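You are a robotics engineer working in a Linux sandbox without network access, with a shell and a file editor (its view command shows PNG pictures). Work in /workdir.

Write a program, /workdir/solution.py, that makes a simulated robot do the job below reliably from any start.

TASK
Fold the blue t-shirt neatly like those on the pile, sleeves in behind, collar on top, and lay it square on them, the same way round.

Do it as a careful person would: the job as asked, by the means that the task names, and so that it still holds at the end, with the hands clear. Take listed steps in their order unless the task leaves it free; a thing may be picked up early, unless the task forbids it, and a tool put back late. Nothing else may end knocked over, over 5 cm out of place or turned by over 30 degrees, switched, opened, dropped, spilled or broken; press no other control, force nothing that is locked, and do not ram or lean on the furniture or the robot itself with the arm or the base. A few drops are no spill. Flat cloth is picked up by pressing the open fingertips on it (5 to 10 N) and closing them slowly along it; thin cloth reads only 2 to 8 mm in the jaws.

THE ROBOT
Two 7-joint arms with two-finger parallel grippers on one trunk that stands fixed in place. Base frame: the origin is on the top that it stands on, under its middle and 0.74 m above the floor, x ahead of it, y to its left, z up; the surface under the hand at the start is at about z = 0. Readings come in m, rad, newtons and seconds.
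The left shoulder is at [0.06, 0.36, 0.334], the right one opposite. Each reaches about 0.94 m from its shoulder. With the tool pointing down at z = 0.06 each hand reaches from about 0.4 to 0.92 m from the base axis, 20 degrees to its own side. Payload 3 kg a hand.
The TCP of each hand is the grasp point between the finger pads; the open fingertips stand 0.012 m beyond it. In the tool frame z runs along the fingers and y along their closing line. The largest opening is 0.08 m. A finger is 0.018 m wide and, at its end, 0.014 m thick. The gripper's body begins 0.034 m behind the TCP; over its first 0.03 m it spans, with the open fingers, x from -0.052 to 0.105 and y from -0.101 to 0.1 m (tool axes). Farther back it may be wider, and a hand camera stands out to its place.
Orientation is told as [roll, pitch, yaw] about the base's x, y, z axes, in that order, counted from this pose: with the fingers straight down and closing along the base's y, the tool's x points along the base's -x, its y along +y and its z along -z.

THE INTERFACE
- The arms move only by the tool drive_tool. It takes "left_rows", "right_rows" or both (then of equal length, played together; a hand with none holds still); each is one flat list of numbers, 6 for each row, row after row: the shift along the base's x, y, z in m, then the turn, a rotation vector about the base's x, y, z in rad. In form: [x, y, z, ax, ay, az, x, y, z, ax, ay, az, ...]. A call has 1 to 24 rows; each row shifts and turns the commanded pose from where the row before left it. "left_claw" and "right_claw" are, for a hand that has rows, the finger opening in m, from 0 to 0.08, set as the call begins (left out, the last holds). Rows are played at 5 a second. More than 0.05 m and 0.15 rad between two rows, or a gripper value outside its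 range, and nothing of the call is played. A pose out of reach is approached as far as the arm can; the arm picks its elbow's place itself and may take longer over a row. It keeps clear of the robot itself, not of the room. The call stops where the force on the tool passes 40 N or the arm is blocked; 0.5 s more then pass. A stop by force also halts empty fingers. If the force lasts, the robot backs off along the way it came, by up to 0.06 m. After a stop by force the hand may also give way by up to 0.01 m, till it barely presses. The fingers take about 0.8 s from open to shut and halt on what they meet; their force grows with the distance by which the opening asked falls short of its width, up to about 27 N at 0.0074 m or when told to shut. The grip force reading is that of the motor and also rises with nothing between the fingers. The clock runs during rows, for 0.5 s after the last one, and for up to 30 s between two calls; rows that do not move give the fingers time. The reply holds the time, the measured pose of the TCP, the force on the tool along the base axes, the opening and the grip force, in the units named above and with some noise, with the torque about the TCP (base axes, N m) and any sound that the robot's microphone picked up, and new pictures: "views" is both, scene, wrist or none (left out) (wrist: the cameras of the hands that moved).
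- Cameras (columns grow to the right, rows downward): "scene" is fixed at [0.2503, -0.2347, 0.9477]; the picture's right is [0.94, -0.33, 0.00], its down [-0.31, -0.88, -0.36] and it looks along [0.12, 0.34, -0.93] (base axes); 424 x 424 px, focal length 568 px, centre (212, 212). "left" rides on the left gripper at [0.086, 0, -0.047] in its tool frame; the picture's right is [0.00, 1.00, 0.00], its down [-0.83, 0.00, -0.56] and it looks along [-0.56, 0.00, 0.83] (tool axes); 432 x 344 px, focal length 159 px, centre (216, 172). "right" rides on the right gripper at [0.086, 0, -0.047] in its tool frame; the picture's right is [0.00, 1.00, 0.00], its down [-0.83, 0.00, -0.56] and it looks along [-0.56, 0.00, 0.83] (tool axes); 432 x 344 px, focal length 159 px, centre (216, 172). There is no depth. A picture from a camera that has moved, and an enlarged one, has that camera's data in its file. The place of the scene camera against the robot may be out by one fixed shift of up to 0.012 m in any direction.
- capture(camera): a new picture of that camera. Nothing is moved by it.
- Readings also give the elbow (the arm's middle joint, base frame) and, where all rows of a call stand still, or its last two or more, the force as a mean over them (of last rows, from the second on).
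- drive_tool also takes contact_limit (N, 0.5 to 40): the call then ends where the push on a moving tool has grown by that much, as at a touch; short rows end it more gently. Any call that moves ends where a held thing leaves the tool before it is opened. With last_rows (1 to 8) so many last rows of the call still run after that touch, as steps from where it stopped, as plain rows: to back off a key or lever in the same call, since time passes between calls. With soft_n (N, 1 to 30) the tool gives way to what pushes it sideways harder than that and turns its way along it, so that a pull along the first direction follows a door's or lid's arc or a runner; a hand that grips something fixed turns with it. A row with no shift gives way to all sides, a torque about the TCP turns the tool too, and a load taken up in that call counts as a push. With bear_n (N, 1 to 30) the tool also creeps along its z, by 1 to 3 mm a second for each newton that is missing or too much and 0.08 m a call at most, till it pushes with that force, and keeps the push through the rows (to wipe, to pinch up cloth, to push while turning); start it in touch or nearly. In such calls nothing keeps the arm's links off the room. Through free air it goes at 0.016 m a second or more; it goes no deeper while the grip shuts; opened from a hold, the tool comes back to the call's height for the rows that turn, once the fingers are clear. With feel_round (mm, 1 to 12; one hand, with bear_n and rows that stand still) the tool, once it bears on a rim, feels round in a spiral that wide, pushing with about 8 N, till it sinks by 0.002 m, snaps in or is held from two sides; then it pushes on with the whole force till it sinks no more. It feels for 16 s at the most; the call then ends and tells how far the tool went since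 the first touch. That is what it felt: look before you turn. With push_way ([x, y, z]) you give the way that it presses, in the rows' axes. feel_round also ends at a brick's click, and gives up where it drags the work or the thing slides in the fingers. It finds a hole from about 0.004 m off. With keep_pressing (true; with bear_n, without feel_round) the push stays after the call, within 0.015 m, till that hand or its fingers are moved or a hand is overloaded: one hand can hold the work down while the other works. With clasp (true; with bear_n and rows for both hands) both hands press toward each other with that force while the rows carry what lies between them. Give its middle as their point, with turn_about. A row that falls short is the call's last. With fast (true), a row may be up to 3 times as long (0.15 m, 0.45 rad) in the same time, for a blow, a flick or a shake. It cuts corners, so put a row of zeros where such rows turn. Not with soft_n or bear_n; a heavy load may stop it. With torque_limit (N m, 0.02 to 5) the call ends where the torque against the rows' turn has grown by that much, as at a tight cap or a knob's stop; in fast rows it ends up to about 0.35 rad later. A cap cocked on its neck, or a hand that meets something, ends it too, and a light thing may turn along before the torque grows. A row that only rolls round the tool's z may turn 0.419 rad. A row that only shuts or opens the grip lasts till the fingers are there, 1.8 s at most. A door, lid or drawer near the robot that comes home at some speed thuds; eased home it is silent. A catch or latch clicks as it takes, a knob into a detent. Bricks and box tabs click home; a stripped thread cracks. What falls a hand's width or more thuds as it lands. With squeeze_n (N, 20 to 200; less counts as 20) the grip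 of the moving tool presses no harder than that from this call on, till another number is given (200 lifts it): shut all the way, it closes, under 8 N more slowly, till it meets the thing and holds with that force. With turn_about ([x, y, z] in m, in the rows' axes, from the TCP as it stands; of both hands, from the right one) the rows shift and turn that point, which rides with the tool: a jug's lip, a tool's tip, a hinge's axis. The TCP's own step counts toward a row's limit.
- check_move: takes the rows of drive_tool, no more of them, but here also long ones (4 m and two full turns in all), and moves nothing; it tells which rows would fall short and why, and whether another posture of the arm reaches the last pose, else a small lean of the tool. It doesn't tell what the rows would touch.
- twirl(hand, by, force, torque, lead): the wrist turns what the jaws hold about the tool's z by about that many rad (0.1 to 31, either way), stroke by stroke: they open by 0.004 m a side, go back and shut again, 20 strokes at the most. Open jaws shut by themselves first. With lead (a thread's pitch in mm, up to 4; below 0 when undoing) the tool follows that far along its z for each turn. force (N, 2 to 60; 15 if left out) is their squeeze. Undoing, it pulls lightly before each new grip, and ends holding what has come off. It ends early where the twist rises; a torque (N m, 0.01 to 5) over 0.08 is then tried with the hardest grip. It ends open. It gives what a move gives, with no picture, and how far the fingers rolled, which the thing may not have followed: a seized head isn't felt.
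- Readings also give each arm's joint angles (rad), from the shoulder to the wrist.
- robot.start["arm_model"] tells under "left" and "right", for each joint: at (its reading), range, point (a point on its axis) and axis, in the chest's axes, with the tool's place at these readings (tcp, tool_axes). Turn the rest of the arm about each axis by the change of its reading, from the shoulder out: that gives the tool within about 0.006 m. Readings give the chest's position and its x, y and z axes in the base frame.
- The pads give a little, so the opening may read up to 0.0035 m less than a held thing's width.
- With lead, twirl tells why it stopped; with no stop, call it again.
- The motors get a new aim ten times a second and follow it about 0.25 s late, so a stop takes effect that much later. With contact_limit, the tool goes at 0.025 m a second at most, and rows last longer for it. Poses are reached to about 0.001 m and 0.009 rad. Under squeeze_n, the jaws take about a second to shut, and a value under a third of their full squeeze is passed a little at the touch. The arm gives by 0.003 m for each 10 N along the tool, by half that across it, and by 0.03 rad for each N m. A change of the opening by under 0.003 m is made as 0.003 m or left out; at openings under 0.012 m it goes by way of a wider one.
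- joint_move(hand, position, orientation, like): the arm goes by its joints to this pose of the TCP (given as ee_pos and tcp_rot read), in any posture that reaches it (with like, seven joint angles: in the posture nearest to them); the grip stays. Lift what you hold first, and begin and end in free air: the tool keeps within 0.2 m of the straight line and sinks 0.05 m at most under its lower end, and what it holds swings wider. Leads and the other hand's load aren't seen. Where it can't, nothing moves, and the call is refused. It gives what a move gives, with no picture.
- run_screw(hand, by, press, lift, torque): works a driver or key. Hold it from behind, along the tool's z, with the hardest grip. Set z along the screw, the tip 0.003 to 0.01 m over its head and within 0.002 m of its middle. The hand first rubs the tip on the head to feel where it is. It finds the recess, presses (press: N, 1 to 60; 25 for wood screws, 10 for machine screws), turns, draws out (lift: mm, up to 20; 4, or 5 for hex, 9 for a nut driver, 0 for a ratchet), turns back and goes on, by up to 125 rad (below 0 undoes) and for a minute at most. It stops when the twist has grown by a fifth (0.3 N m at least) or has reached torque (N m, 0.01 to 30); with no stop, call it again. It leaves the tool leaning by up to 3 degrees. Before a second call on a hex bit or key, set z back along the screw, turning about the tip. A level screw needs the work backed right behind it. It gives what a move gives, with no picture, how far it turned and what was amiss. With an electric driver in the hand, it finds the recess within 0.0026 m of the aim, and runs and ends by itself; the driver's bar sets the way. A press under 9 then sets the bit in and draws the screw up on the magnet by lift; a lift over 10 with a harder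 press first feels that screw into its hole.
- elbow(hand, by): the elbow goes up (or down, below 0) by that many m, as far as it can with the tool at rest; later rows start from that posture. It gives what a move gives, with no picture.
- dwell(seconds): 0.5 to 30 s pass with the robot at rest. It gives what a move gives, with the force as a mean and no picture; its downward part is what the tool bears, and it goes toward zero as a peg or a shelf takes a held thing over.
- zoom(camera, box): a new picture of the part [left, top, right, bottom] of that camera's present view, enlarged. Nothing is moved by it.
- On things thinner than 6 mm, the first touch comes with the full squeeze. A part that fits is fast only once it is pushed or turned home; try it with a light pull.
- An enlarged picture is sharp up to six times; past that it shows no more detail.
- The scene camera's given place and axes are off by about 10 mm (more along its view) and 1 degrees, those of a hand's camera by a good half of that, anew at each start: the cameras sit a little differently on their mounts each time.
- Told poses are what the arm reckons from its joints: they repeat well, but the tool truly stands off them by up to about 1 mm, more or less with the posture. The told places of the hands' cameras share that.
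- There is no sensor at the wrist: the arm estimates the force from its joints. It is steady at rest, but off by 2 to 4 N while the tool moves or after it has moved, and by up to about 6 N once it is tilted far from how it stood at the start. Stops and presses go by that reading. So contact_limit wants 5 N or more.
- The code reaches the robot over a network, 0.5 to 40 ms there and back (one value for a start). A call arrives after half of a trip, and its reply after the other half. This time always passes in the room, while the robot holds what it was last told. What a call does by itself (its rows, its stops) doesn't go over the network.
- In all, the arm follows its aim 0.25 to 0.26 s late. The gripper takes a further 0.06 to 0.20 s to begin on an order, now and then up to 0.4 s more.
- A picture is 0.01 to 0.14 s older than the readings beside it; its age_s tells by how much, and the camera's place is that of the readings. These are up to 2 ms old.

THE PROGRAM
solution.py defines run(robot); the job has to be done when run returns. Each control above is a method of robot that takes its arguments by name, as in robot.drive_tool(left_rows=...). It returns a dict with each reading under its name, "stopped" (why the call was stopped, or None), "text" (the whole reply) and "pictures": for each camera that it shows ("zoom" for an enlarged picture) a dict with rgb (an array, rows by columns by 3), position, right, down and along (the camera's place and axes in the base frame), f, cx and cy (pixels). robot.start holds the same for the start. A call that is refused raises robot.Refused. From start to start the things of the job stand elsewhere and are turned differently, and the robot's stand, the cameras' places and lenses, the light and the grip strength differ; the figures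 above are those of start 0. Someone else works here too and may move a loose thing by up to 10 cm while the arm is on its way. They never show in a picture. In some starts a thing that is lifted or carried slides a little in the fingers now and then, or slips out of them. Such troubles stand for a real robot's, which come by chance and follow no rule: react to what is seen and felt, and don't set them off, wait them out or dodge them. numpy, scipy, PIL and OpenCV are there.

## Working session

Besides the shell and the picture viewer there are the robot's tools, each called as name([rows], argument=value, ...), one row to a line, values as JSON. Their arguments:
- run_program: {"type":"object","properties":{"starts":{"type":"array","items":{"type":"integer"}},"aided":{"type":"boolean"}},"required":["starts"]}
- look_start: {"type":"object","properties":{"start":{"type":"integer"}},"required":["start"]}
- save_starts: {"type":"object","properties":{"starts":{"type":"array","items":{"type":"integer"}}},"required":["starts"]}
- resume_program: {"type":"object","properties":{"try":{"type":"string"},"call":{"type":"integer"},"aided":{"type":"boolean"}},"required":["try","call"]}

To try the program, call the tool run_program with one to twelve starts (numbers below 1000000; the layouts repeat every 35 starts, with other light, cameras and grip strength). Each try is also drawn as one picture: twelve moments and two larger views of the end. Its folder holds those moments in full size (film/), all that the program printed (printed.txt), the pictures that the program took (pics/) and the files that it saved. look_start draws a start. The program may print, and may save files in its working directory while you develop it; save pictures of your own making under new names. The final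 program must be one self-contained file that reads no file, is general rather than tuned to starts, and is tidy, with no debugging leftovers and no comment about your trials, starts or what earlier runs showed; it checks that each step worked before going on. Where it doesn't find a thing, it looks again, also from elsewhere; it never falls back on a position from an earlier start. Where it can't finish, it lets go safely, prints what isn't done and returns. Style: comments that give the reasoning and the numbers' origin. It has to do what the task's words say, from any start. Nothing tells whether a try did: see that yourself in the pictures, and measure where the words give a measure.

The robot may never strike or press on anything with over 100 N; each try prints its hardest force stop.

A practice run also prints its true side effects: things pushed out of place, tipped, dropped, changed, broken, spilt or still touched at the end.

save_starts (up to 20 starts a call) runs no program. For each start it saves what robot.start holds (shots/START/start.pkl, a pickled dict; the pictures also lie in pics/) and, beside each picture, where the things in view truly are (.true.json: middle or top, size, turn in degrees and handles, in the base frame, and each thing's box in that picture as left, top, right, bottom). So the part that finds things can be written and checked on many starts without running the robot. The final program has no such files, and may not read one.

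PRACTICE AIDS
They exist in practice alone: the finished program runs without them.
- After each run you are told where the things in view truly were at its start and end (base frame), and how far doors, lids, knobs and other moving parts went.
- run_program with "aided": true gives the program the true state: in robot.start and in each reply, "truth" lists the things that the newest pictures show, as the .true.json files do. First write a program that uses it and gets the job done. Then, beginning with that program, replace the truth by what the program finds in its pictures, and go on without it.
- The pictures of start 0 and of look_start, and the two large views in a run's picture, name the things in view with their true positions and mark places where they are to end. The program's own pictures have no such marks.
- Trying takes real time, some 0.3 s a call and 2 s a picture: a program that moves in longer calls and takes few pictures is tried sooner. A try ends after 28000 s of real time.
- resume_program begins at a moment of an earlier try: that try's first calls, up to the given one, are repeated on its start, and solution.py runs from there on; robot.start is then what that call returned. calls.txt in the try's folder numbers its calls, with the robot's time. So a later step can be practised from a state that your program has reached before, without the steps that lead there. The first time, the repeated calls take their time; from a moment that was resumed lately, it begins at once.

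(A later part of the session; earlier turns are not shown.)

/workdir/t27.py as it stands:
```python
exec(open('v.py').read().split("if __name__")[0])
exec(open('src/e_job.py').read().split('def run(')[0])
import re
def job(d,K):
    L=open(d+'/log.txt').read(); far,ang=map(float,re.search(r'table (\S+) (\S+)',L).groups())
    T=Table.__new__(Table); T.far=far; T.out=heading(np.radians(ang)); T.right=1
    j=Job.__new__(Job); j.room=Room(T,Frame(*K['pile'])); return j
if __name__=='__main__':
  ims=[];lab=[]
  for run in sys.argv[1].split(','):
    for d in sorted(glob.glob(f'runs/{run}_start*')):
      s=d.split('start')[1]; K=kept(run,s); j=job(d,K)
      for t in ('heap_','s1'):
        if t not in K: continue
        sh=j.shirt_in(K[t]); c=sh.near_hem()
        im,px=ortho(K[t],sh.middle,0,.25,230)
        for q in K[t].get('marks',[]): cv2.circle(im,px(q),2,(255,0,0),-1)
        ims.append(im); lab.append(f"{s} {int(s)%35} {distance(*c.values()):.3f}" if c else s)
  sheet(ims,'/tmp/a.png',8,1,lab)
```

```bash
cd /workdir; cat src/d_plan.py; cat src/z_dev.py; cat src/x12.py; echo ------; cat src/x13.py
```

```text
# ---------------------------------------------------------------- where to work

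FINGER_ROOM = 0.068                   # from the pile: 0.02 m of board, 0.04 m of open finger, and the error of sight


def excess(v):
    """The cost of overstepping a limit by v metres, with a mild wish for 5 cm to spare."""
    return np.maximum(v, 0) ** 2 + 0.02 * np.maximum(v + 0.05, 0) ** 2


class Room:
    """The free part of the table, and the search for a place on it for each step."""

    ORIGINS = np.stack(np.meshgrid(np.arange(0.13, 0.5, 0.01), np.arange(-0.3, 0.15, 0.01)), -1).reshape(-1, 2)

    def __init__(self, table, pile):
        self.table, self.pile = table, pile

    def off_pile(self, xy):
        """How far a place is from the pile (below 0: on it)."""
        out = np.abs(self.pile.local(xy)) - PILE_SIZE / 2
        return np.linalg.norm(np.maximum(out, 0), axis=-1) + np.minimum(out.max(-1), 0)

    def clear(self, xy):
        """The place, moved as far as it takes to keep the fingers on the table and off the pile's board."""
        xy = xy - max(xy @ self.table.out - self.table.far + 0.02, 0.0) * self.table.out
        nearest = self.pile(*np.clip(self.pile.local(xy), -PILE_SIZE / 2, PILE_SIZE / 2))
        return xy + max(FINGER_ROOM - distance(xy, nearest), 0.0) * unit(xy - nearest)

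    def is_free(self, xy):
        """Whether open fingers have bare table under them there."""
        return self.off_pile(xy) > FINGER_ROOM and self.table.beyond(xy) < -0.03

    def cloth(self, xy):
        """The cost of cloth lying there. The board under the pile shows 2 cm all round."""
        cost = excess(self.table.beyond(xy) + 0.005) + excess(0.025 - self.off_pile(xy))
        return cost + excess(0.11 - distance(xy, MAST)) + sum(excess(0.11 - distance(xy, s)) for s in SHOULDER.values())

    def patch(self, frame, start, end, half):
        """The mean cost of a rectangle of cloth."""
        return np.mean([self.cloth(frame(a, b)) for a in np.linspace(start, end, 4) for b in np.linspace(-half, half, 4)], 0)

    def hand(self, hand, xy, nearest=0.17, farthest=0.745):
        """The cost of a hand passing there; it can lean to come that near to its shoulder."""
        radius = distance(xy, SHOULDER[hand])
        across = np.minimum(0.2 - xy[..., 0], -SIDE[hand] * xy[..., 1])     # the forearm must clear the mast
        return 3 * (excess(nearest - radius) + excess(radius - farthest) + excess(0.18 - distance(xy, MAST))
                    + excess(0.3 - distance(xy, SHOULDER[OTHER[hand]])) + excess(across))

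    def pinch(self, hand, xy):
        return self.hand(hand, xy, 0.225, 0.72) + 3 * (excess(self.table.beyond(xy) + 0.04) + excess(FINGER_ROOM + 0.007 - self.off_pile(xy)))

    def best(self, cost, angles, liked):
        """The frame with the least cost. `cost` gets a frame that stands for all origins at once."""
        found = []
        for angle in np.radians(angles):
            costs = cost(Frame(self.ORIGINS, angle)) + 3e-4 * (angle - np.radians(liked)) ** 2
            found.append((costs.min(), Frame(self.ORIGINS[costs.argmin()], angle)))
        return min(found, key=lambda pair: pair[0])

    def for_spreading(self):
        """The middle of the hem, pointing the way that the hands go on laying."""
        def cost(f):
            total = 4 * self.patch(f, 0.0, 0.12, 0.17) + 2 * self.patch(f, 0.12, 0.27, 0.2)
            for hand, s in SIDE.items():
                total += self.pinch(hand, f(0.0, s * 0.16))
                total += self.hand(hand, f(-0.06, s * 0.217)) + self.hand(hand, f(0.25, s * 0.217))
            return total
        return self.best(cost, range(-30, 31, 5), 0)[1]

    def at_hem(self, frame):
        """The cost of pinching the hem where a frame stands that points off the shirt."""
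        return self.pinch("left", frame(0.0)) + 2 * excess(self.table.beyond(frame(0.02, -0.075)))

    def for_laying_flat(self):
        """The top of the collar, pointing to the hem.

        Where the table is short, the hem may end on the pile or over the edge, to be drawn back later."""
        def cost(f, drawn):
            total = self.pinch("right", f(0.05, -FOLD)) + 6 * self.patch(f, 0.0, 0.22, HALF_WIDTH)
            total += 3 * excess(0.155 - distance(f(0.0), MAST)) + 0.3 * self.patch(f, 0.22, LENGTH, HALF_WIDTH)
            total += self.hand("right", f(0.05 - drawn, -FOLD), 0.23) + 0.1 * drawn ** 2
            total += self.at_hem(Frame(f(LENGTH - 0.02 - drawn, -FOLD), f.angle))
            for hand, s in SIDE.items():
                total += self.hand(hand, f(0.0, s * 0.15)) + self.hand(hand, f(LENGTH - 0.03, s * 0.15))
                total += 0.5 * self.cloth(f(0.15, s * 0.22))
            return total
        found = [self.best(lambda f: cost(f, drawn), range(-15, 46, 5), 0) for drawn in (0.0, 0.04, 0.08, 0.12)]
        return min(found, key=lambda pair: pair[0])[1]

    def for_drawing_in(self, shoulder, hem):
        """Where to pull the shoulder so that the hem, which trails behind it, comes onto free table."""
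        steps = np.arange(-0.2, 0.011, 0.01)
        span = distance(shoulder, hem)

        def cost(place):
            line = Frame(place, bearing(hem - place))
            trailing = Frame(line(min(span, distance(place, hem))), line.angle)
            return self.hand("right", place, 0.23) + 2 * self.at_hem(trailing) + 0.1 * distance(place, shoulder) ** 2
        return min((shoulder + [x, y] for x in steps for y in steps), key=cost)

    def for_strip(self):
        """The middle of the shirt with its sides folded in, pointing from the collar to the hem."""
        def cost(f):
            total = self.pinch("left", f(0.0, 0.07)) + self.pinch("right", f(0.0, -0.07))
            # With the hands close, the left wrist must keep from under the right forearm.
            forearm, wrist = (f(0.0, b) - SHOULDER["right"] for b in (-0.115, 0.115))
            total += 3 * excess(0.13 - (forearm[:, 0] * wrist[:, 1] - forearm[:, 1] * wrist[:, 0]) / distance(forearm, 0.0))
            total += 40 * self.patch(f, -0.225, 0.225, 0.1)
            for hand, s in SIDE.items():
                total += self.hand(hand, f(s * 0.2, 0.11), 0.21) + self.hand(hand, f(s * 0.2, -FOLD), 0.21)
                total += excess(0.06 - self.off_pile(f(s * 0.2, -FOLD)))
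            return total
        return self.best(cost, range(0, 96, 5), 20)[1]




import os, time, json, pickle
np.set_printoptions(precision=3,suppress=True,linewidth=200)
_LOG=open('log.txt','a'); _T0=time.time()
try: START=int(os.getcwd().split('start')[-1].split('_')[0])
except ValueError: START=-1
def log(*a): print(*a,file=_LOG,flush=True)
def log_move(arms,r):
    log(f"[{time.time()-_T0:5.0f} {r['clock']:5.1f}]",(r['stopped'] or '')[:60],*[f"| {h[0]} {arms.position[h]} y{np.degrees(arms.yaw[h]):.0f} F{arms.force[h].round(1)} o{arms.opening[h]*1000:.1f}" for h in HANDS],*[f"# {np.round(r[h+'_joint angles'],1)} s{(np.array(r[h+'_elbow'])[:2]-SHOULDER[h])@left_of(unit(arms.position[h][:2]-SHOULDER[h])):.2f}" for h in HANDS])
    if 'short' in r['text']: log('   TEXT',[l.replace('out of reach, approached as far as the arm can','') for l in r['text'].split('\n') if 'short' in l])
_S=dict(name='0',n={},look=None)
def _save(tag,p):
    k=_S['n'][tag]=_S['n'].get(tag,0)+1; tag+='_'*(k-1); pickle.dump(p,open(f'k_{tag}.pkl','wb')); return tag
def keep(tag,p):
    if tag=='look':
        _S['look']=p
    else: _save(tag if tag in('pile','end') else _S['name']+tag,p)
def stage(name):
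    _S['name'],t=dict(spread=('1','heap'),lay_flat=('2','s1'),fold_sides=('3','flat'),stack=('4','strip'),unstack=('5','packet'))[name]
    _S['tag']=_save(t,_S['look']); _S['pinched']=0; log('STAGE',name)
def mark(pts):
    _S['pinched']=_S.get('pinched',0)+1
    pickle.dump(dict(_S['look'],marks=np.array(list(pts))),open(f"k_{_S['tag']}.pkl",'wb'))
def snap(j,tag):
    if _S['name']+tag not in SNAPS: return
    for c in HANDS: keep(tag+c[0],j.eye.picture(c))
def last_look(j):
    if not j.room: return
    p=j.room.pile; _save('pose',(p.origin,p.angle))
    r=j.robot.capture(camera='left')
    if 'truth' in r: _save('truth',r['truth'])
    with suppress(Trouble): _save('side',j.look_from(j.eye.over(p.origin+[0.06,-0.24],0.2,1.2,0.0),square(p.origin,0.16,0.05)))
LOW=lambda w:[(0.025-w,0.115,0.15),(-0.11,0.065,0.4),(-0.07,0.045,0.4),(0.0,0.033,0.3)]
V=dict(hem=(0.007,0.012,0.033,0.152),hemyaw=0.785,flap=0.078,width=0.175,taut=0.01,clay=LOW,tries=2,lift=[(0.2,0.08)],splay2=0.0,endsplay=1.0)
SNAPS={'3hang','3laid','4hang','4laid'}
------
LOW=lambda w:[(0.025-w,0.115,0.15),(-0.11,0.065,0.4),(-0.07,0.045,0.4),(0.0,0.033,0.3)]
V=dict(hem=(0.007,0.012,0.033,0.152),hemyaw=0.785,flap=0.078,width=0.175,taut=0.01,clay=LOW,tries=2,lift=[(0.2,0.08)],splay2=0.0,endsplay=1.0)
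SNAPS={'2lift','2laid','2open'}
V.update([{},dict(splay2=0.5,endsplay=0.6,hem=(0.007,0.012,0.033,0.152)),dict(hem=(0.002,0.011,0.031,0.152)),dict(lift=[(0.11,0.19)])][(START//35)%4])
def _stop(self,shirt): raise SystemError
_do=Job.do
def do(self):
    try: return _do(self)
    except SystemError: return ['stopped']
Job.do=do; _stop.__name__='fold_sides'; Job.fold_sides=_stop
def last_look(j):
    p=j.room.pile; _save('pose',(p.origin,p.angle))
```

```bash
cd /workdir; cat src/e_job.py
```

```text
# ---------------------------------------------------------------- the job

PARK = {"left": way([0.45, 0.3, 0.4], -1.0, (0.0, 0.0)), "right": way([0.4, -0.55, 0.38], 0.3, (0.0, 0.0))}
LOOKOUTS = np.array([(0.5, 0.05), (0.45, 0.3), (0.45, -0.15)])
ROUNDS = 12                           # looks at the shirt, each with one step after it; four do when all goes well


class Job:
    def __init__(self, robot):
        self.robot = robot
        self.arms = Arms(robot)
        self.eye = Eye(self.arms)
        self.room = None
        self.misses = 0               # pinches in a row that caught nothing
        self.doubted = np.inf         # where the shirt lay when it last seemed to have moved
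        self.done = Counter()         # how often each step was carried through

    # ------------------------------------------------------------ looking

    def look_from(self, pose, region=None):
        """A picture from the left hand. The right one first goes out of its way, unless it holds the shirt."""
        arms = self.arms
        if not arms.holds("right") and distance(arms.position["right"], PARK["right"][:3]) > 0.02:
            arms.travel("right", PARK["right"])
        arms.travel("left", pose)
        return self.eye.picture(region=region)

    def survey(self):
        """Finds the table and the pile, and measures the camera's error on the pile's print. The overview."""
        for xy in LOOKOUTS:
            overview = self.look_from(self.eye.over(xy, 0.6))
            table = Table(View(overview))
            pile = find_pile(View(overview, PILE_TOP), table)
            if pile:
                break
        else:
            raise Trouble("the pile was not found")
        sightings = []
        for xy, height, yaw in ((xy, 0.6, 0.0), ((0.38, 0.2), 0.5, -2.8), ((0.45, 0.3), 0.5, -1.4),
                                ((0.55, 0.3), 0.32, 0.0), ((0.55, 0.4), 0.52, 0.0)):
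            picture = self.look_from(self.eye.over(xy, height, yaw), square(pile.origin, 0.17, PILE_TOP))
            arcs = View(picture, PILE_TOP).arcs & (np.abs(pile.local(GRID)) < 0.09).all(-1)
            if area(arcs) > 0.0035:
                sightings.append((picture, GRID[arcs].mean(0)))
        if len(sightings) >= 3:
            self.eye.calibrate(sightings)
        overview, picture = (self.eye.corrected(p, self.eye.error) for p in (overview, picture))
        table = Table(View(overview))
        self.room = Room(table, find_pile(View(picture, PILE_TOP), table) or pile)
        log("pile", pile, self.room.pile, "table", table.far, np.degrees(bearing(table.out)), len(sightings))  # dev
        return overview

    def shirt_in(self, picture):
        """The largest piece of cloth beside the pile, or None."""
        view = View(picture)
        camera = picture["position"]
        above = camera[:2] + (GRID - camera[:2]) * (1 - PILE_TOP / camera[2])     # the pile also hides the table behind it
        free = (np.minimum(self.room.off_pile(GRID), self.room.off_pile(above)) > 0.012) & (self.room.table.beyond(GRID) < 0.04)
        found = blobs(opened(view.cloth & free, 0.003), 0.01)
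        return Shirt(view, found[0]) if found else None

    def look_at(self, xy, half=0.31, height=0.52):
        picture = self.look_from(self.eye.facing(xy, height), square(xy, half))
        keep("look", picture)  # dev
        return self.shirt_in(picture)

    def find_shirt(self, xy):
        """The shirt, in the middle of a picture. It is looked for where it is expected, then all over the table."""
        lookouts = list(LOOKOUTS)
        for _ in range(3):
            shirt = None if xy is None else self.look_at(xy)
            if shirt and distance(shirt.middle, xy) < 0.08:
                break
            while lookouts and not shirt:
                shirt = self.shirt_in(self.look_from(self.eye.over(lookouts.pop(0), 0.6)))
            if not shirt:
                break
            xy = shirt.middle
        return shirt

    def look_at_pile(self, z):
        middle = self.room.pile.origin
        picture = self.look_from(self.eye.facing(middle, 0.52), square(middle, 0.27, z))
        keep("pile" if z == PILE_TOP else "end", picture)  # dev
        return View(picture, z)

    def has_moved(self, shirt, hand, place):
        """Whether a hand that hovers over a place sees bare table well inside the shirt's outline."""
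        picture = self.eye.picture(hand)
        keep("over" + hand[0], picture)  # dev
        plain = ~grown(~shirt.mask | shirt.arcs, 0.02)
        return area(View(picture).bare & plain & (distance(GRID, place) < 0.06)) > 0.002

    # ------------------------------------------------------------ handling

    def pinch(self, shirt, places, yaws, opening, low=0.014, over=0.16, splay=0.0):
        """Presses the open fingertips on the cloth and shuts them along it.

        They touch the table with the TCP at 0.013 m; `low` gives some 5 N on two layers."""
        arms = self.arms
        mark(places.values())  # dev
        out, aside = {h: np.zeros(2) for h in places}, 0.0
        if len(places) == 2:          # hands that end close together come in from their own sides
            line = places["left"] - places["right"]
            out, aside = {h: SIDE[h] * unit(line) for h in HANDS}, max(0.17 - np.linalg.norm(line) / 2, 0.0)
        tilts = {h: level_jaws(h, places[h], yaws[h], wrist_toward(splay * out[h])) for h in places}
        arms.go({h: [way(at(places[h] + aside * out[h], 0.3), yaws[h], tilts[h]),
                     way(at(places[h], over)), way(at(places[h], 0.07))] for h in places}, step=0.09, claw=opening)
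        if distance(shirt.middle, self.doubted) > 0.015 and any([self.has_moved(shirt, h, places[h]) for h in places]):
            self.doubted = shirt.middle
            raise Trouble("the shirt has moved")
        # A leaning finger touches with its corner, 0.009 m off its middle. After a miss it presses harder.
        lows = {h: low + 0.009 * np.linalg.norm(tilts[h]) - 0.0008 * min(self.misses, 2) for h in places}
        with suppress(Stopped):
            arms.go({h: [way(at(places[h], lows[h] + above)) for above in (0.022, 0.01, 0.005, 0.002, 0.0)] for h in places})
        for _ in range(3):            # a stop by force halts the fingers, and eases the push
            with suppress(Stopped):
                arms.set_jaws(0.0, places)
                break
        self.misses += 1
        self.check_hold(places)
        self.misses = 0

    def check_hold(self, hands=HANDS):
        for hand in hands:
            if not self.arms.holds(hand):
                raise Trouble(f"the {hand} hand holds no cloth")

    def lift(self, height, spread=0.0, shift=0.0):
        held, apart = self.arms.position, unit(self.arms.span())
        self.arms.go({h: [way(at(held[h][:2] + SIDE[h] * spread * apart + shift, height))] for h in HANDS})
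        self.check_hold()

    def stretch(self, span, pull):
        """Draws the hands apart to that span, or till the cloth pulls with `pull` newtons more. Half the span reached."""
        arms = self.arms
        more = (span - np.linalg.norm(arms.span())) / 2 * unit(arms.span())
        with suppress(Stopped):
            arms.go({h: [way(arms.position[h] + SIDE[h] * at(more, 0.0))] for h in HANDS}, step=0.02, contact_limit=pull)
        self.check_hold()
        return np.linalg.norm(arms.span()) / 2

    def let_go(self, onward, opening=0.03):
        """Opens the jaws. The cloth's end stands upright in them, so they leave onward and stroke it down."""
        arms = self.arms
        snap(self, "laid")  # dev
        self.check_hold()
        arms.set_jaws(opening)
        snap(self, "open")  # dev
        ends = {h: arms.position[h][:2] + onward for h in HANDS}
        with suppress(Trouble):
            arms.go({h: [way(at(ends[h], arms.position[h][2] + 0.008))] for h in HANDS}, within=0.05)
        apart = max(0.13 - np.linalg.norm(arms.span()) / 2, 0.0) * unit(arms.span())
        arms.go({h: [way(arms.position[h] + 0.05 * UP), way(at(arms.position[h][:2] + SIDE[h] * apart, 0.25))] for h in HANDS},
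                step=0.06, within=0.05)

    def put_down(self):
        """Sets down on the free table whatever the hands still hold, opens them and raises them."""
        arms = self.arms
        held = [h for h in HANDS if arms.holds(h)]
        if held and max(arms.position[h][2] for h in held) > 0.06:
            free = [h for h in HANDS if h not in held]
            middle = np.mean([arms.position[h][:2] for h in held], 0)
            frame = self.room.for_spreading()
            with suppress(Trouble):
                for hand in free:
                    arms.go({hand: [way(at(arms.position[hand], 0.3))]}, claw=0.08, within=0.1)
                    arms.travel(hand, PARK[hand])
                arms.go({h: [way(at(arms.position[h][:2] - middle + frame(a), z)) for a, z in ((0.0, 0.4), (0.14, 0.07))]
                         for h in held}, within=0.1)
        with suppress(Trouble):
            arms.set_jaws(0.04)
            arms.go({h: [way(at(arms.position[h][:2], max(arms.position[h][2], 0.25)))] for h in HANDS}, within=0.1)

    def beside(self, hand, frame, half, along, height, forward=0.0, splay=0.0):
        """One hand's waypoint on a path side by side, with its wrist leaning forward and outward by these angles.

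        Next to the pile the hand is tipped away from it, and then raised as far as it takes to clear table and pile."""
        s = SIDE[hand]
        place = frame(along, s * half)
        away = unit(place - self.room.pile.origin) * (self.room.off_pile(place) > 0.03)
        for tip in (0.0, 0.1, 0.2, 0.3):
            waypoint = way(at(place, height), wrist_yaw(hand, place, frame.angle - s * QUARTER),
                           wrist_toward(forward * frame.along + s * splay * frame.across + tip * away))
            points = underside(hand, waypoint)
            over_pile = self.room.off_pile(points) < 0.012
            if not (over_pile & (points[:, 2] < PILE_TOP + 0.012)).any():
                break
        waypoint[2] += max(np.max(0.012 + PILE_TOP * over_pile - points[:, 2]), 0.0)
        return waypoint

    def abreast(self, frame, half, profile, step=0.045):
        """The hands go side by side, `half` off the frame's line, through a profile.

        On the way to its first point they circle their common middle, so that they keep their distance."""
        arms = self.arms
        paths = {h: [self.beside(h, frame, half, *point) for point in profile] for h in HANDS}
        angle = frame.angle + wrap(bearing(arms.span()) - QUARTER - frame.angle)
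        begin = np.r_[(arms.position["left"] + arms.position["right"]) / 2, angle, np.linalg.norm(arms.span()) / 2]
        end = np.r_[frame(profile[0][0]), profile[0][1], frame.angle, half]
        for h in HANDS:
            arc = []
            for part in np.linspace(0, 1, 2 + int(abs(frame.angle - angle) / 0.35))[1:-1]:
                x, y, z, turned, reach = begin + part * (end - begin)
                arc.append(self.beside(h, Frame((x, y), turned), reach, 0.0, z, *profile[0][2:]))
                arc[-1][3] = arms.yaw[h] + part * (paths[h][0][3] - arms.yaw[h])
            paths[h] = arc + paths[h]
        arms.go(paths, step, slack=0.04)
        self.check_hold()

    # ------------------------------------------------------------ the steps; each tells where it left the shirt

    def spread(self, shirt):
        """Takes the heap by its two ends, lets it fall open between the hands and lays it down, lower edge first."""
        frame = self.room.for_spreading()
        tips = {h: self.room.clear(shirt.inside(tip, 0.023)) for h, tip in shirt.far_tips().items()}
        yaws = yaws_for(tips)
        yaws["left"] += 0.85
        self.pinch(shirt, tips, yaws, 0.048, low=0.0148, over=0.2)
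        self.lift(0.22, 0.012, 0.3 * (frame(0.05) - (tips["left"] + tips["right"]) / 2))
        self.abreast(frame, max(np.linalg.norm(self.arms.span()) / 2, 0.15), [(-0.02, 0.43)], step=0.05)
        half = self.stretch(0.44, 10.0)
        self.abreast(frame, half, [(-0.075, 0.37), (-0.04, 0.29), (0.15, 0.115), (0.245, 0.03)], step=0.05)
        self.let_go(0.015 * frame.along, 0.035)
        return frame(0.14)

    def lay_flat(self, shirt):
        """Takes the hem by its corners and draws the shirt out away from the robot, which turns it over."""
        corners = shirt.near_hem()
        hem = Frame(corners["right"], bearing(corners["left"] - corners["right"]) - QUARTER)
        inward, sideways, opening, half = V["hem"]
        places = {h: corners[h] + inward * hem.along - sideways * SIDE[h] * hem.across for h in HANDS}
        yaws = {h: wrist_yaw(h, places[h], hem.angle - SIDE[h] * V["hemyaw"]) for h in HANDS}
        frame = self.room.for_laying_flat()
        log("hem", hem, distance(corners["left"], corners["right"]), "flat", frame)  # dev
        self.pinch(shirt, places, yaws, opening)
        for z, forward in V["lift"]:
            self.lift(z, 0.0, forward * hem.along)
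        snap(self, "lift")  # dev
        s = V["splay2"]
        self.abreast(frame, half, [(0.05, 0.5, 0.0, s), (-0.035, 0.48, 0.0, s), (-0.02, 0.43, 0.0, s),
                                   (LENGTH - 0.105, 0.09, 0.275, s), (LENGTH - 0.04, 0.03, 0.55, s * V["endsplay"])])
        self.let_go(0.035 * frame.along)
        return frame(0.2)

    def draw_in(self, hem):
        """The right hand pulls the shoulder so that this point of the hem comes onto free table. The line between them."""
        arms = self.arms
        shoulder = arms.position["right"][:2]
        drawn = self.room.for_drawing_in(shoulder, hem)
        line = Frame(drawn, bearing(hem - drawn))
        arms.go({"right": [way(at(shoulder + 0.3 * (drawn - shoulder), max(arms.position["right"][2], 0.035)), tilt=(0.0, 0.0)),
                           way(at(drawn, 0.045), wrist_yaw("right", drawn, line.angle))]}, step=0.03, within=0.06)
        return line

    def take_hem(self, line, flap, inset, least):
        """The left hand looks at the hem and pinches it, `flap` from its right corner and `inset` from its edge."""
        arms = self.arms
        for draws_left in (2, 1, 0):
            self.check_hold(["right"])
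            shirt = self.look_at(line(0.33), 0.19, 0.42)
            _S["tag"] = _save("flat2", _S["look"])  # dev
            if not shirt:
                raise Trouble("the hem does not show")
            place = shirt.hem_point(line, flap)(-inset)
            log("span", round(distance(place, arms.position["right"][:2]), 3), "flap", flap, "off", self.room.off_pile(place).round(3), self.room.table.beyond(place).round(3))  # dev
            if self.room.is_free(place) or not draws_left:
                break
            line = self.draw_in(place)
        places = {"left": self.room.clear(place), "right": arms.position["right"][:2]}
        self.pinch(shirt, {"left": places["left"]}, yaws_for(places), 0.05, low=0.0135)
        if arms.opening["left"] < least:
            raise Trouble("only one layer of the hem is caught")
        arms.go({"left": [way(at(places["left"], 0.05))]})
        self.check_hold()

    def take_fold_line(self, shirt):
        """The right hand pinches the shoulder and draws the shirt in, then the left one pinches the hem.

        Tells how long the cloth is between them."""
        arms = self.arms
        shoulder, down = shirt.shoulder_point()
        places = {"right": shoulder, "left": shoulder + (LENGTH - down - 0.03) * shirt.chest.along}
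        folded = self.done[self.fold_sides] and shirt.chest.local(shirt.corner(shirt.chest, 1, -1))[1] > -0.11
        flap = 0.008 if folded else V["flap"]
        arms.travel("left", PARK["left"])
        self.pinch(shirt, {"right": shoulder}, yaws_for(places), 0.04)
        line = self.draw_in(places["left"])
        for inset, least in ((0.035, 0.0026), (0.05, 0.0026), (0.06, 0.0)):
            with suppress(Trouble):
                self.take_hem(Frame(arms.position["right"][:2], line.angle), flap, inset, least)
                return LENGTH - down - inset
            log("TROUBLE hem")  # dev
            arms.set_jaws(0.05, ["left"])
            arms.go({"left": [way(at(arms.position["left"][:2], 0.3))]}, within=0.1)
        raise Trouble("the hem could not be pinched")

    def fold_sides(self, shirt):
        """Hangs the shirt from the line of its right fold, so that the right side drops behind. Laid down
        left edge first, out and back again, it comes to lie on both its sides."""
        frame = self.room.for_strip()
        span = self.take_fold_line(shirt)
        apart = unit(self.arms.span())
        self.lift(0.15, 0.003, 0.03 * (apart + left_of(apart)))
        sweep = Frame(frame(0.2 - span / 2, -FOLD), frame.angle - QUARTER)
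        w = V["width"]
        self.abreast(sweep, np.linalg.norm(self.arms.span()) / 2, [(0.16 - w, 0.38)])
        half = self.stretch(span + V["taut"], 6.0)
        log("strip at", frame, "half", round(half, 3))  # dev
        snap(self, "hang")  # dev
        self.abreast(sweep, half, [(0.15 - w, 0.33), (-w - 0.023, w - 0.002)] + V["clay"](w), step=0.035)
        self.let_go(0.015 * sweep.along, 0.025)
        return frame.origin

    def stack(self, shirt):
        """Hangs the strip from its middle, so that the lower half drops behind, and lays it onto the pile, collar first."""
        pile = self.room.pile
        strip, edges = shirt.strip()
        log("strip", strip, "print", strip.local(shirt.chest.origin), "edges", *edges[::3], "pile", pile)  # dev
        half, splay = 0.048, 0.33
        places = {h: strip(0.226, s * (half - 0.001)) for h, s in SIDE.items()}
        self.pinch(shirt, places, yaws_for(places), 0.06, splay=splay)
        self.lift(0.08)
        self.lift(PILE_TOP + 0.27, 0.001)
        self.abreast(pile, half, [(-0.12, PILE_TOP + 0.26, 0.0, splay)], step=0.04)
        half += 0.002
        for roll in (0.7, 0.52, splay):
            descent = [(along, PILE_TOP + height, 0.0, roll) for along, height in ((-0.12, 0.25), (-0.12, 0.215), (-0.045, 0.155))]
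            pairs = [{h: self.beside(h, pile, half, *point) for h in HANDS} for point in descent]
            for pair in pairs:
                lean_together(pair)
            text = self.arms.foresee({h: [pair[h] for pair in pairs] for h in HANDS})
            log("roll", roll, text[:200])  # dev
            if "would meet" not in text:
                break
        self.abreast(pile, half, descent[:1], step=0.03)
        snap(self, "hang")  # dev
        for height, tilt in [(0.03, 0.4)] + [(h, 0.0) for h in np.arange(0.03, 0.1, 0.01)]:
            last = (0.088 - 0.6 * (height - 0.03), PILE_TOP + height, tilt, splay)
            if "stretched" not in self.arms.foresee({"right": [self.beside("right", pile, half, *last)]}):
                break
        # The cloth leaves the hand at the fingertips, and these point further ahead where the arm is at full stretch.
        ahead = orientation("right", self.beside("right", pile, half, *last)).apply(-UP)[:2] @ pile.along
        last = (last[0] - 0.013 * ahead, *last[1:])
        log("last", last, ahead)  # dev
        self.abreast(pile, half, descent[1:] + [(last[0] - 0.035, last[1] + 0.03, tilt / 2, splay), last], step=0.03)
        with suppress(Trouble):
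            self.let_go(0.02 * pile.along)

    def flaws(self):
        """What is amiss with the shirt on the pile."""
        pile = self.room.pile
        view = self.look_at_pile(PILE_TOP + 0.012)
        found = blobs(opened(view.cloth & (self.room.off_pile(GRID) < 0.1), 0.003), 0.02)
        top = Shirt(view, found[0]) if found else None
        if not top or not top.chest:
            return ["its front does not show on the pile"]
        out = (np.abs(pile.local(top.border)) - PILE_SIZE / 2).max()
        along, across = pile.local(top.chest.origin)
        log("end out", out.round(3), "print", round(along, 3), round(across, 3), np.degrees(top.chest.angle - pile.angle).round())  # dev
        checks = ((out > 0.018, f"it sticks out over the pile by {out:.3f} m"),
                  (max(abs(along - 0.01), abs(across)) > 0.025, "it lies off the pile's middle"),
                  (abs(wrap(top.chest.angle - pile.angle)) > 0.2, "it lies askew"))
        return [flaw for amiss, flaw in checks if amiss]

    def next_step(self, shirt):
        if shirt.is_laid_out():
            return self.stack if shirt.is_strip() or self.done[self.fold_sides] >= 2 else self.fold_sides
        return self.lay_flat if shirt.near_hem() else self.spread

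    def do(self):
        """Looks at the shirt and takes it one step further, till it lies on the pile. Tells what is amiss then."""
        shirt = self.shirt_in(self.survey())
        place = shirt.middle if shirt else None
        for _ in range(ROUNDS):
            shirt = self.find_shirt(place)
            if not shirt:
                return ["the shirt was not found"]
            step = self.next_step(shirt)
            if self.done[step] >= V["tries"]:
                break
            stage(step.__name__)  # dev
            try:
                place = step(shirt)
                self.done[step] += 1
            except Trouble as trouble:
                print(f"{step.__name__}: {trouble}; looking again")
                log("TROUBLE", trouble); snap(self, "trouble")  # dev
                self.put_down()
                place = shirt.middle
            if place is None:
                return self.flaws()
            self.room.pile = find_pile(self.look_at_pile(PILE_TOP), self.room.table) or self.room.pile
        return ["the shirt is not folded"]


def run(robot):
    job = Job(robot)
    try:
        amiss = job.do()
    except (Trouble, robot.Refused) as trouble:
        amiss = [str(trouble)]
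        job.put_down()
    last_look(job)  # dev
    with suppress(Trouble, robot.Refused):
        for hand in ("right", "left"):
            job.arms.travel(hand, PARK[hand])
    print("Not done: " + "; ".join(amiss) if amiss else "The shirt lies folded on the pile.")
```

```bash
cd /workdir; cat t33.py; cat sub.py
```

```text
exec(open('t27.py').read().split("if __name__=='__main__':\n  ims")[0])
log=lambda *a:0
R={}
for d in sorted(glob.glob('runs/01[89]_start*')+glob.glob('runs/020_start*')):
    run,s=d[5:8],d.split('start')[1]; K=kept(run,s); P=Frame(*K['pile']); S=[];old=[]
    if s=='1306': continue
    for f in sorted(glob.glob(d+'/pics/*_zoom.png'))[:5]:
        p=load(f); arcs=View(p,PILE_TOP).arcs&(np.abs(P.local(GRID))<.09).all(-1); b=blobs(arcs,.0035)
        if b: S.append((p,GRID[b[0]].mean(0),area(b[0]),area(arcs)))
    A=np.array([x[2] for x in S]); ok=np.abs(A/np.median(A)-1)<.08
    e=Eye(None); e.calibrate([x[:2] for x,o in zip(S,ok) if o])
    print(s,int(s)%35,(A*1e4).round(),(np.array([x[3] for x in S])*1e4-A*1e4).round(),ok.sum(),(e.error*1000).round())
def sub(f,a,b,n=1):
    s=open(f).read(); assert s.count(a)>=1,(f,a); open(f,'w').write(s.replace(a,b) if n==0 else s.replace(a,b,n))
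def between(f,a,b,new):
    s=open(f).read(); i=s.index(a); j=s.index(b,i); open(f,'w').write(s[:i]+new+s[j:])
A='src/a_head.py'; B='src/b_arms.py'; C='src/c_vision.py'; D='src/d_plan.py'; E='src/e_job.py'; Z='src/z_dev.py'
```

```bash
cd /workdir; time python3 t33.py 2>&1 | tail -40
```

```text
1270 10 [54. 55. 55. 55. 55.] [0. 0. 0. 0. 0.] 5 [-7. -5.  9. -3. -1.  6.]
1277 17 [54. 53. 54. 54. 54.] [0. 0. 0. 0. 0.] 5 [  3.   0. -10.  -6.   2.  -3.]
1324 29 [53. 54. 54. 53. 54.] [0. 0. 0. 0. 0.] 5 [-7.  4. 14. -0. -1. -2.]
1333 3 [52. 52. 52. 50. 52.] [0. 0. 0. 0. 0.] 5 [-4. -1.  4. -1. -7. -9.]
1357 27 [54. 55. 55. 54. 53.] [0. 0. 0. 0. 0.] 5 [  3. -11. -10.   6.   4.   1.]
1373 8 [52. 51. 52. 52. 52.] [0. 0. 0. 0. 0.] 5 [ 5.  3. -6. -1.  1. -7.]
1385 20 [51. 53. 53. 51. 52.] [0. 0. 0. 0. 0.] 5 [-0.  8. -8. -6. -0. -8.]
1414 14 [53. 55. 54. 53. 54.] [0. 0. 0. 0. 0.] 5 [-10.   2.   6.   1.  -9.   2.]
1421 21 [53. 55. 55. 53. 54.] [0. 0. 0. 0. 0.] 5 [-11.  10.   8.   1.  -6.   3.]
1435 0 [51. 52. 52. 49. 52.] [0. 0. 0. 0. 0.] 5 [ -1.   9.  13.   1.   0. -13.]
1459 24 [51. 52. 52. 50. 52.] [0. 0. 0. 0. 0.] 5 [  2.   7.   3.   1.  -5. -12.]
1472 2 [52. 52. 52. 53. 53.] [0. 0. 0. 0. 0.] 5 [ 2.  9. -9.  1. -0. -6.]
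1477 7 [51. 51. 51. 48. 50.] [0. 0. 0. 0. 0.] 5 [-14.  -4.   3.  -3.   3. -17.]
1478 8 [52. 52. 53. 52. 53.] [0. 0. 0. 0. 0.] 5 [-0. -0. -1.  2.  0. -9.]
1481 11 [51. 51. 51. 50. 52.] [0. 0. 0. 0. 0.] 5 [ -2.   0.  -2.  -9.   2. -14.]
1482 12 [52. 52. 52. 50. 51.] [0. 0. 0. 0. 0.] 5 [-3. -8. 12. -3.  1. -7.]
1483 13 [51. 52. 52. 50. 52.] [0. 0. 0. 0. 0.] 5 [-12.   2.  -3.   2.  -2.  -9.]
1487 17 [52. 52. 52. 51. 52.] [0. 0. 0. 0. 0.] 5 [-2.  1. -2. -1.  2. -8.]
1489 19 [51. 50. 47. 66. 50.] [0. 0. 0. 0. 0.] 4 [-23.  -8.  -5.   5.  -7. -19.]
1493 23 [52. 53. 53. 52. 53.] [0. 0. 0. 0. 0.] 5 [-13.   1.   1.   4.  -2.   9.]
1497 27 [51. 51. 51. 50. 51.] [0. 0. 0. 0. 0.] 5 [  1.   6.   2.  -7.  -1. -17.]
1498 28 [51. 52. 52. 50. 52.] [0. 0. 0. 0. 0.] 5 [ 5.  2.  2. -6.  1. -3.]
1501 31 [53. 54. 54. 52. 53.] [0. 0. 0. 0. 0.] 5 [-4. -1. -3.  1. -2. -2.]
1542 2 [52. 51. 52. 51. 51.] [0. 0. 0. 0. 0.] 5 [  5.  -5.  -0.  -1.  -7. -11.]
1559 19 [53. 53. 54. 65. 53.] [0. 0. 0. 0. 0.] 4 [ 7.  3. -2. -2. 11. -8.]
1563 23 [52. 51. 53. 53. 52.] [0. 0. 0. 0. 0.] 5 [  5. -12.   4.   5.  -0.   4.]
1577 2 [53. 53. 54. 54. 54.] [0. 0. 0. 0. 0.] 5 [ 6. -2.  0. -1.  0. -2.]
1585 10 [53. 52. 54. 51. 53.] [0. 0. 0. 0. 0.] 5 [  7. -10.  -6.  -5.   3.  -4.]
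1594 19 [53. 51. 52. 51. 53.] [ 0.  0.  1. 10.  0.] 5 [ 9.  4. -7.  0. -1. -9.]
1612 2 [53. 53. 53. 53. 54.] [0. 0. 0. 0. 0.] 5 [-1. -0.  7.  6.  0. -9.]
1613 3 [50. 50. 50. 48. 51.] [0. 0. 0. 0. 0.] 5 [ -7.  -0.  -2.  -2.   0. -12.]
1629 19 [51. 51. 52. 61. 52.] [0. 0. 0. 0. 0.] 4 [-2.  1.  8. -4. -0. -9.]
1645 0 [53. 55. 55. 54. 55.] [0. 0. 0. 0. 0.] 5 [ 2.  9. 10.  2. -3.  4.]
1647 2 [52. 52. 53. 54. 52.] [0. 0. 0. 0. 0.] 5 [-11.  -5. -10.   5.   5. -10.]
1664 19 [52. 52. 52. 52. 51.] [0. 0. 1. 9. 0.] 5 [ 7. -5. -6.  3.  3. -7.]
real	0m18.023s
user	0m17.074s
sys	0m1.230s
```

```bash
cd /workdir; sed -e "s#glob.glob('runs/01\[89\]_start\*')+glob.glob('runs/020_start\*')#glob.glob('runs/01[67]_start*')#" t33.py > t33b.py; python3 t33b.py 2>&1 | tail -30; python3 - <<'E'
from PIL import Image
import glob
fs=sorted(glob.glob('/workdir/runs/019_start1489/pics/*_zoom.png'))[:5]
ims=[Image.open(f).convert('RGB') for f in fs]
ims=[i.resize((300,int(300*i.size[1]/i.size[0]))) for i in ims]
W=Image.new('RGB',(1500,max(i.size[1] for i in ims)))
for k,i in enumerate(ims): W.paste(i,(300*k,0))
W.save('/tmp/a.png')
E
```

```text
176 1 [54. 55. 55. 54. 55.] [0. 0. 0. 0. 0.] 5 [-5.  0.  7. -0. -6.  3.]
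177 2 [52. 53. 52. 52. 53.] [0. 0. 0. 0. 0.] 5 [-10.   9.  -6.   5.   4.  -9.]
178 3 [54. 56. 55. 55. 55.] [0. 0. 0. 0. 0.] 5 [-3. -3.  1.  2.  1.  8.]
179 4 [52. 54. 54. 52. 54.] [0. 0. 0. 0. 0.] 5 [-12.   8.  -2.   0.  -1.   4.]
181 6 [52. 53. 52. 52. 53.] [0. 0. 0. 0. 0.] 5 [-13.  -0.  -0.   5.   1.  -4.]
182 7 [52. 52. 53. 52. 53.] [0. 0. 0. 0. 0.] 5 [ -9.  12. -10.  -6.   5.  -3.]
184 9 [51. 52. 52. 48. 51.] [0. 0. 0. 0. 0.] 5 [ 9.  1.  4. -2. -3. -8.]
188 13 [52. 52. 52. 51. 53.] [0. 0. 0. 0. 0.] 5 [-12.  -3.  -3.  -2.  -1.  -8.]
193 18 [51. 53. 53. 51. 53.] [0. 0. 0. 0. 0.] 5 [-6.  1.  7. -4. -4. -2.]
194 19 [50. 51. 49. 58. 51.] [0. 0. 0. 0. 0.] 4 [ -6.   9.  -1.   3.  -2. -18.]
203 28 [52. 53. 53. 51. 53.] [0. 0. 0. 0. 0.] 5 [ 3.  3.  4. -1. -6. -4.]
206 31 [54. 55. 56. 53. 55.] [0. 0. 0. 0. 0.] 5 [-7.  4.  7. -1. -8.  4.]
1051 1 [53. 54. 54. 52. 53.] [0. 0. 0. 0. 0.] 5 [-9.  5. -2. -2.  3. -5.]
1052 2 [52. 53. 52. 54. 53.] [0. 0. 0. 0. 0.] 5 [ -6.   7. -14.   5.  -1.  -3.]
1055 5 [54. 55. 55. 56. 55.] [0. 0. 0. 0. 0.] 5 [-6.  1. -4. -2. -0.  8.]
1063 13 [51. 52. 52. 49. 52.] [0. 0. 0. 0. 0.] 5 [-16.   8.  10.   1.  -5. -16.]
1091 6 [52. 53. 53. 50. 53.] [0. 0. 0. 0. 0.] 5 [ 5.  7. -4.  3. -3. -7.]
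1095 10 [53. 53. 53. 52. 53.] [0. 0. 0. 0. 0.] 5 [-5. -6.  1. -0. -2. -4.]
1103 18 [51. 53. 52. 49. 52.] [0. 0. 0. 0. 0.] 5 [-3.  3.  2. -0. -1. -9.]
1104 19 [53. 53. 53. 66. 55.] [0. 0. 0. 0. 0.] 4 [-1. 10. -2. -7.  1. -6.]
1127 7 [53. 53. 53. 52. 53.] [0. 0. 0. 0. 0.] 5 [-20.   0.  -0.  -1.  -8.  -5.]
1132 12 [53. 54. 53. 54. 54.] [0. 0. 0. 0. 0.] 5 [ 3.  2. -5.  5. -3. -2.]
1140 20 [52. 54. 53. 52. 54.] [0. 0. 0. 0. 0.] 5 [-4.  6.  4. -1. -5. -3.]
1148 28 [52. 52. 53. 51. 53.] [0. 0. 0. 0. 0.] 5 [-0. -0. -3.  1. -3. -2.]
```

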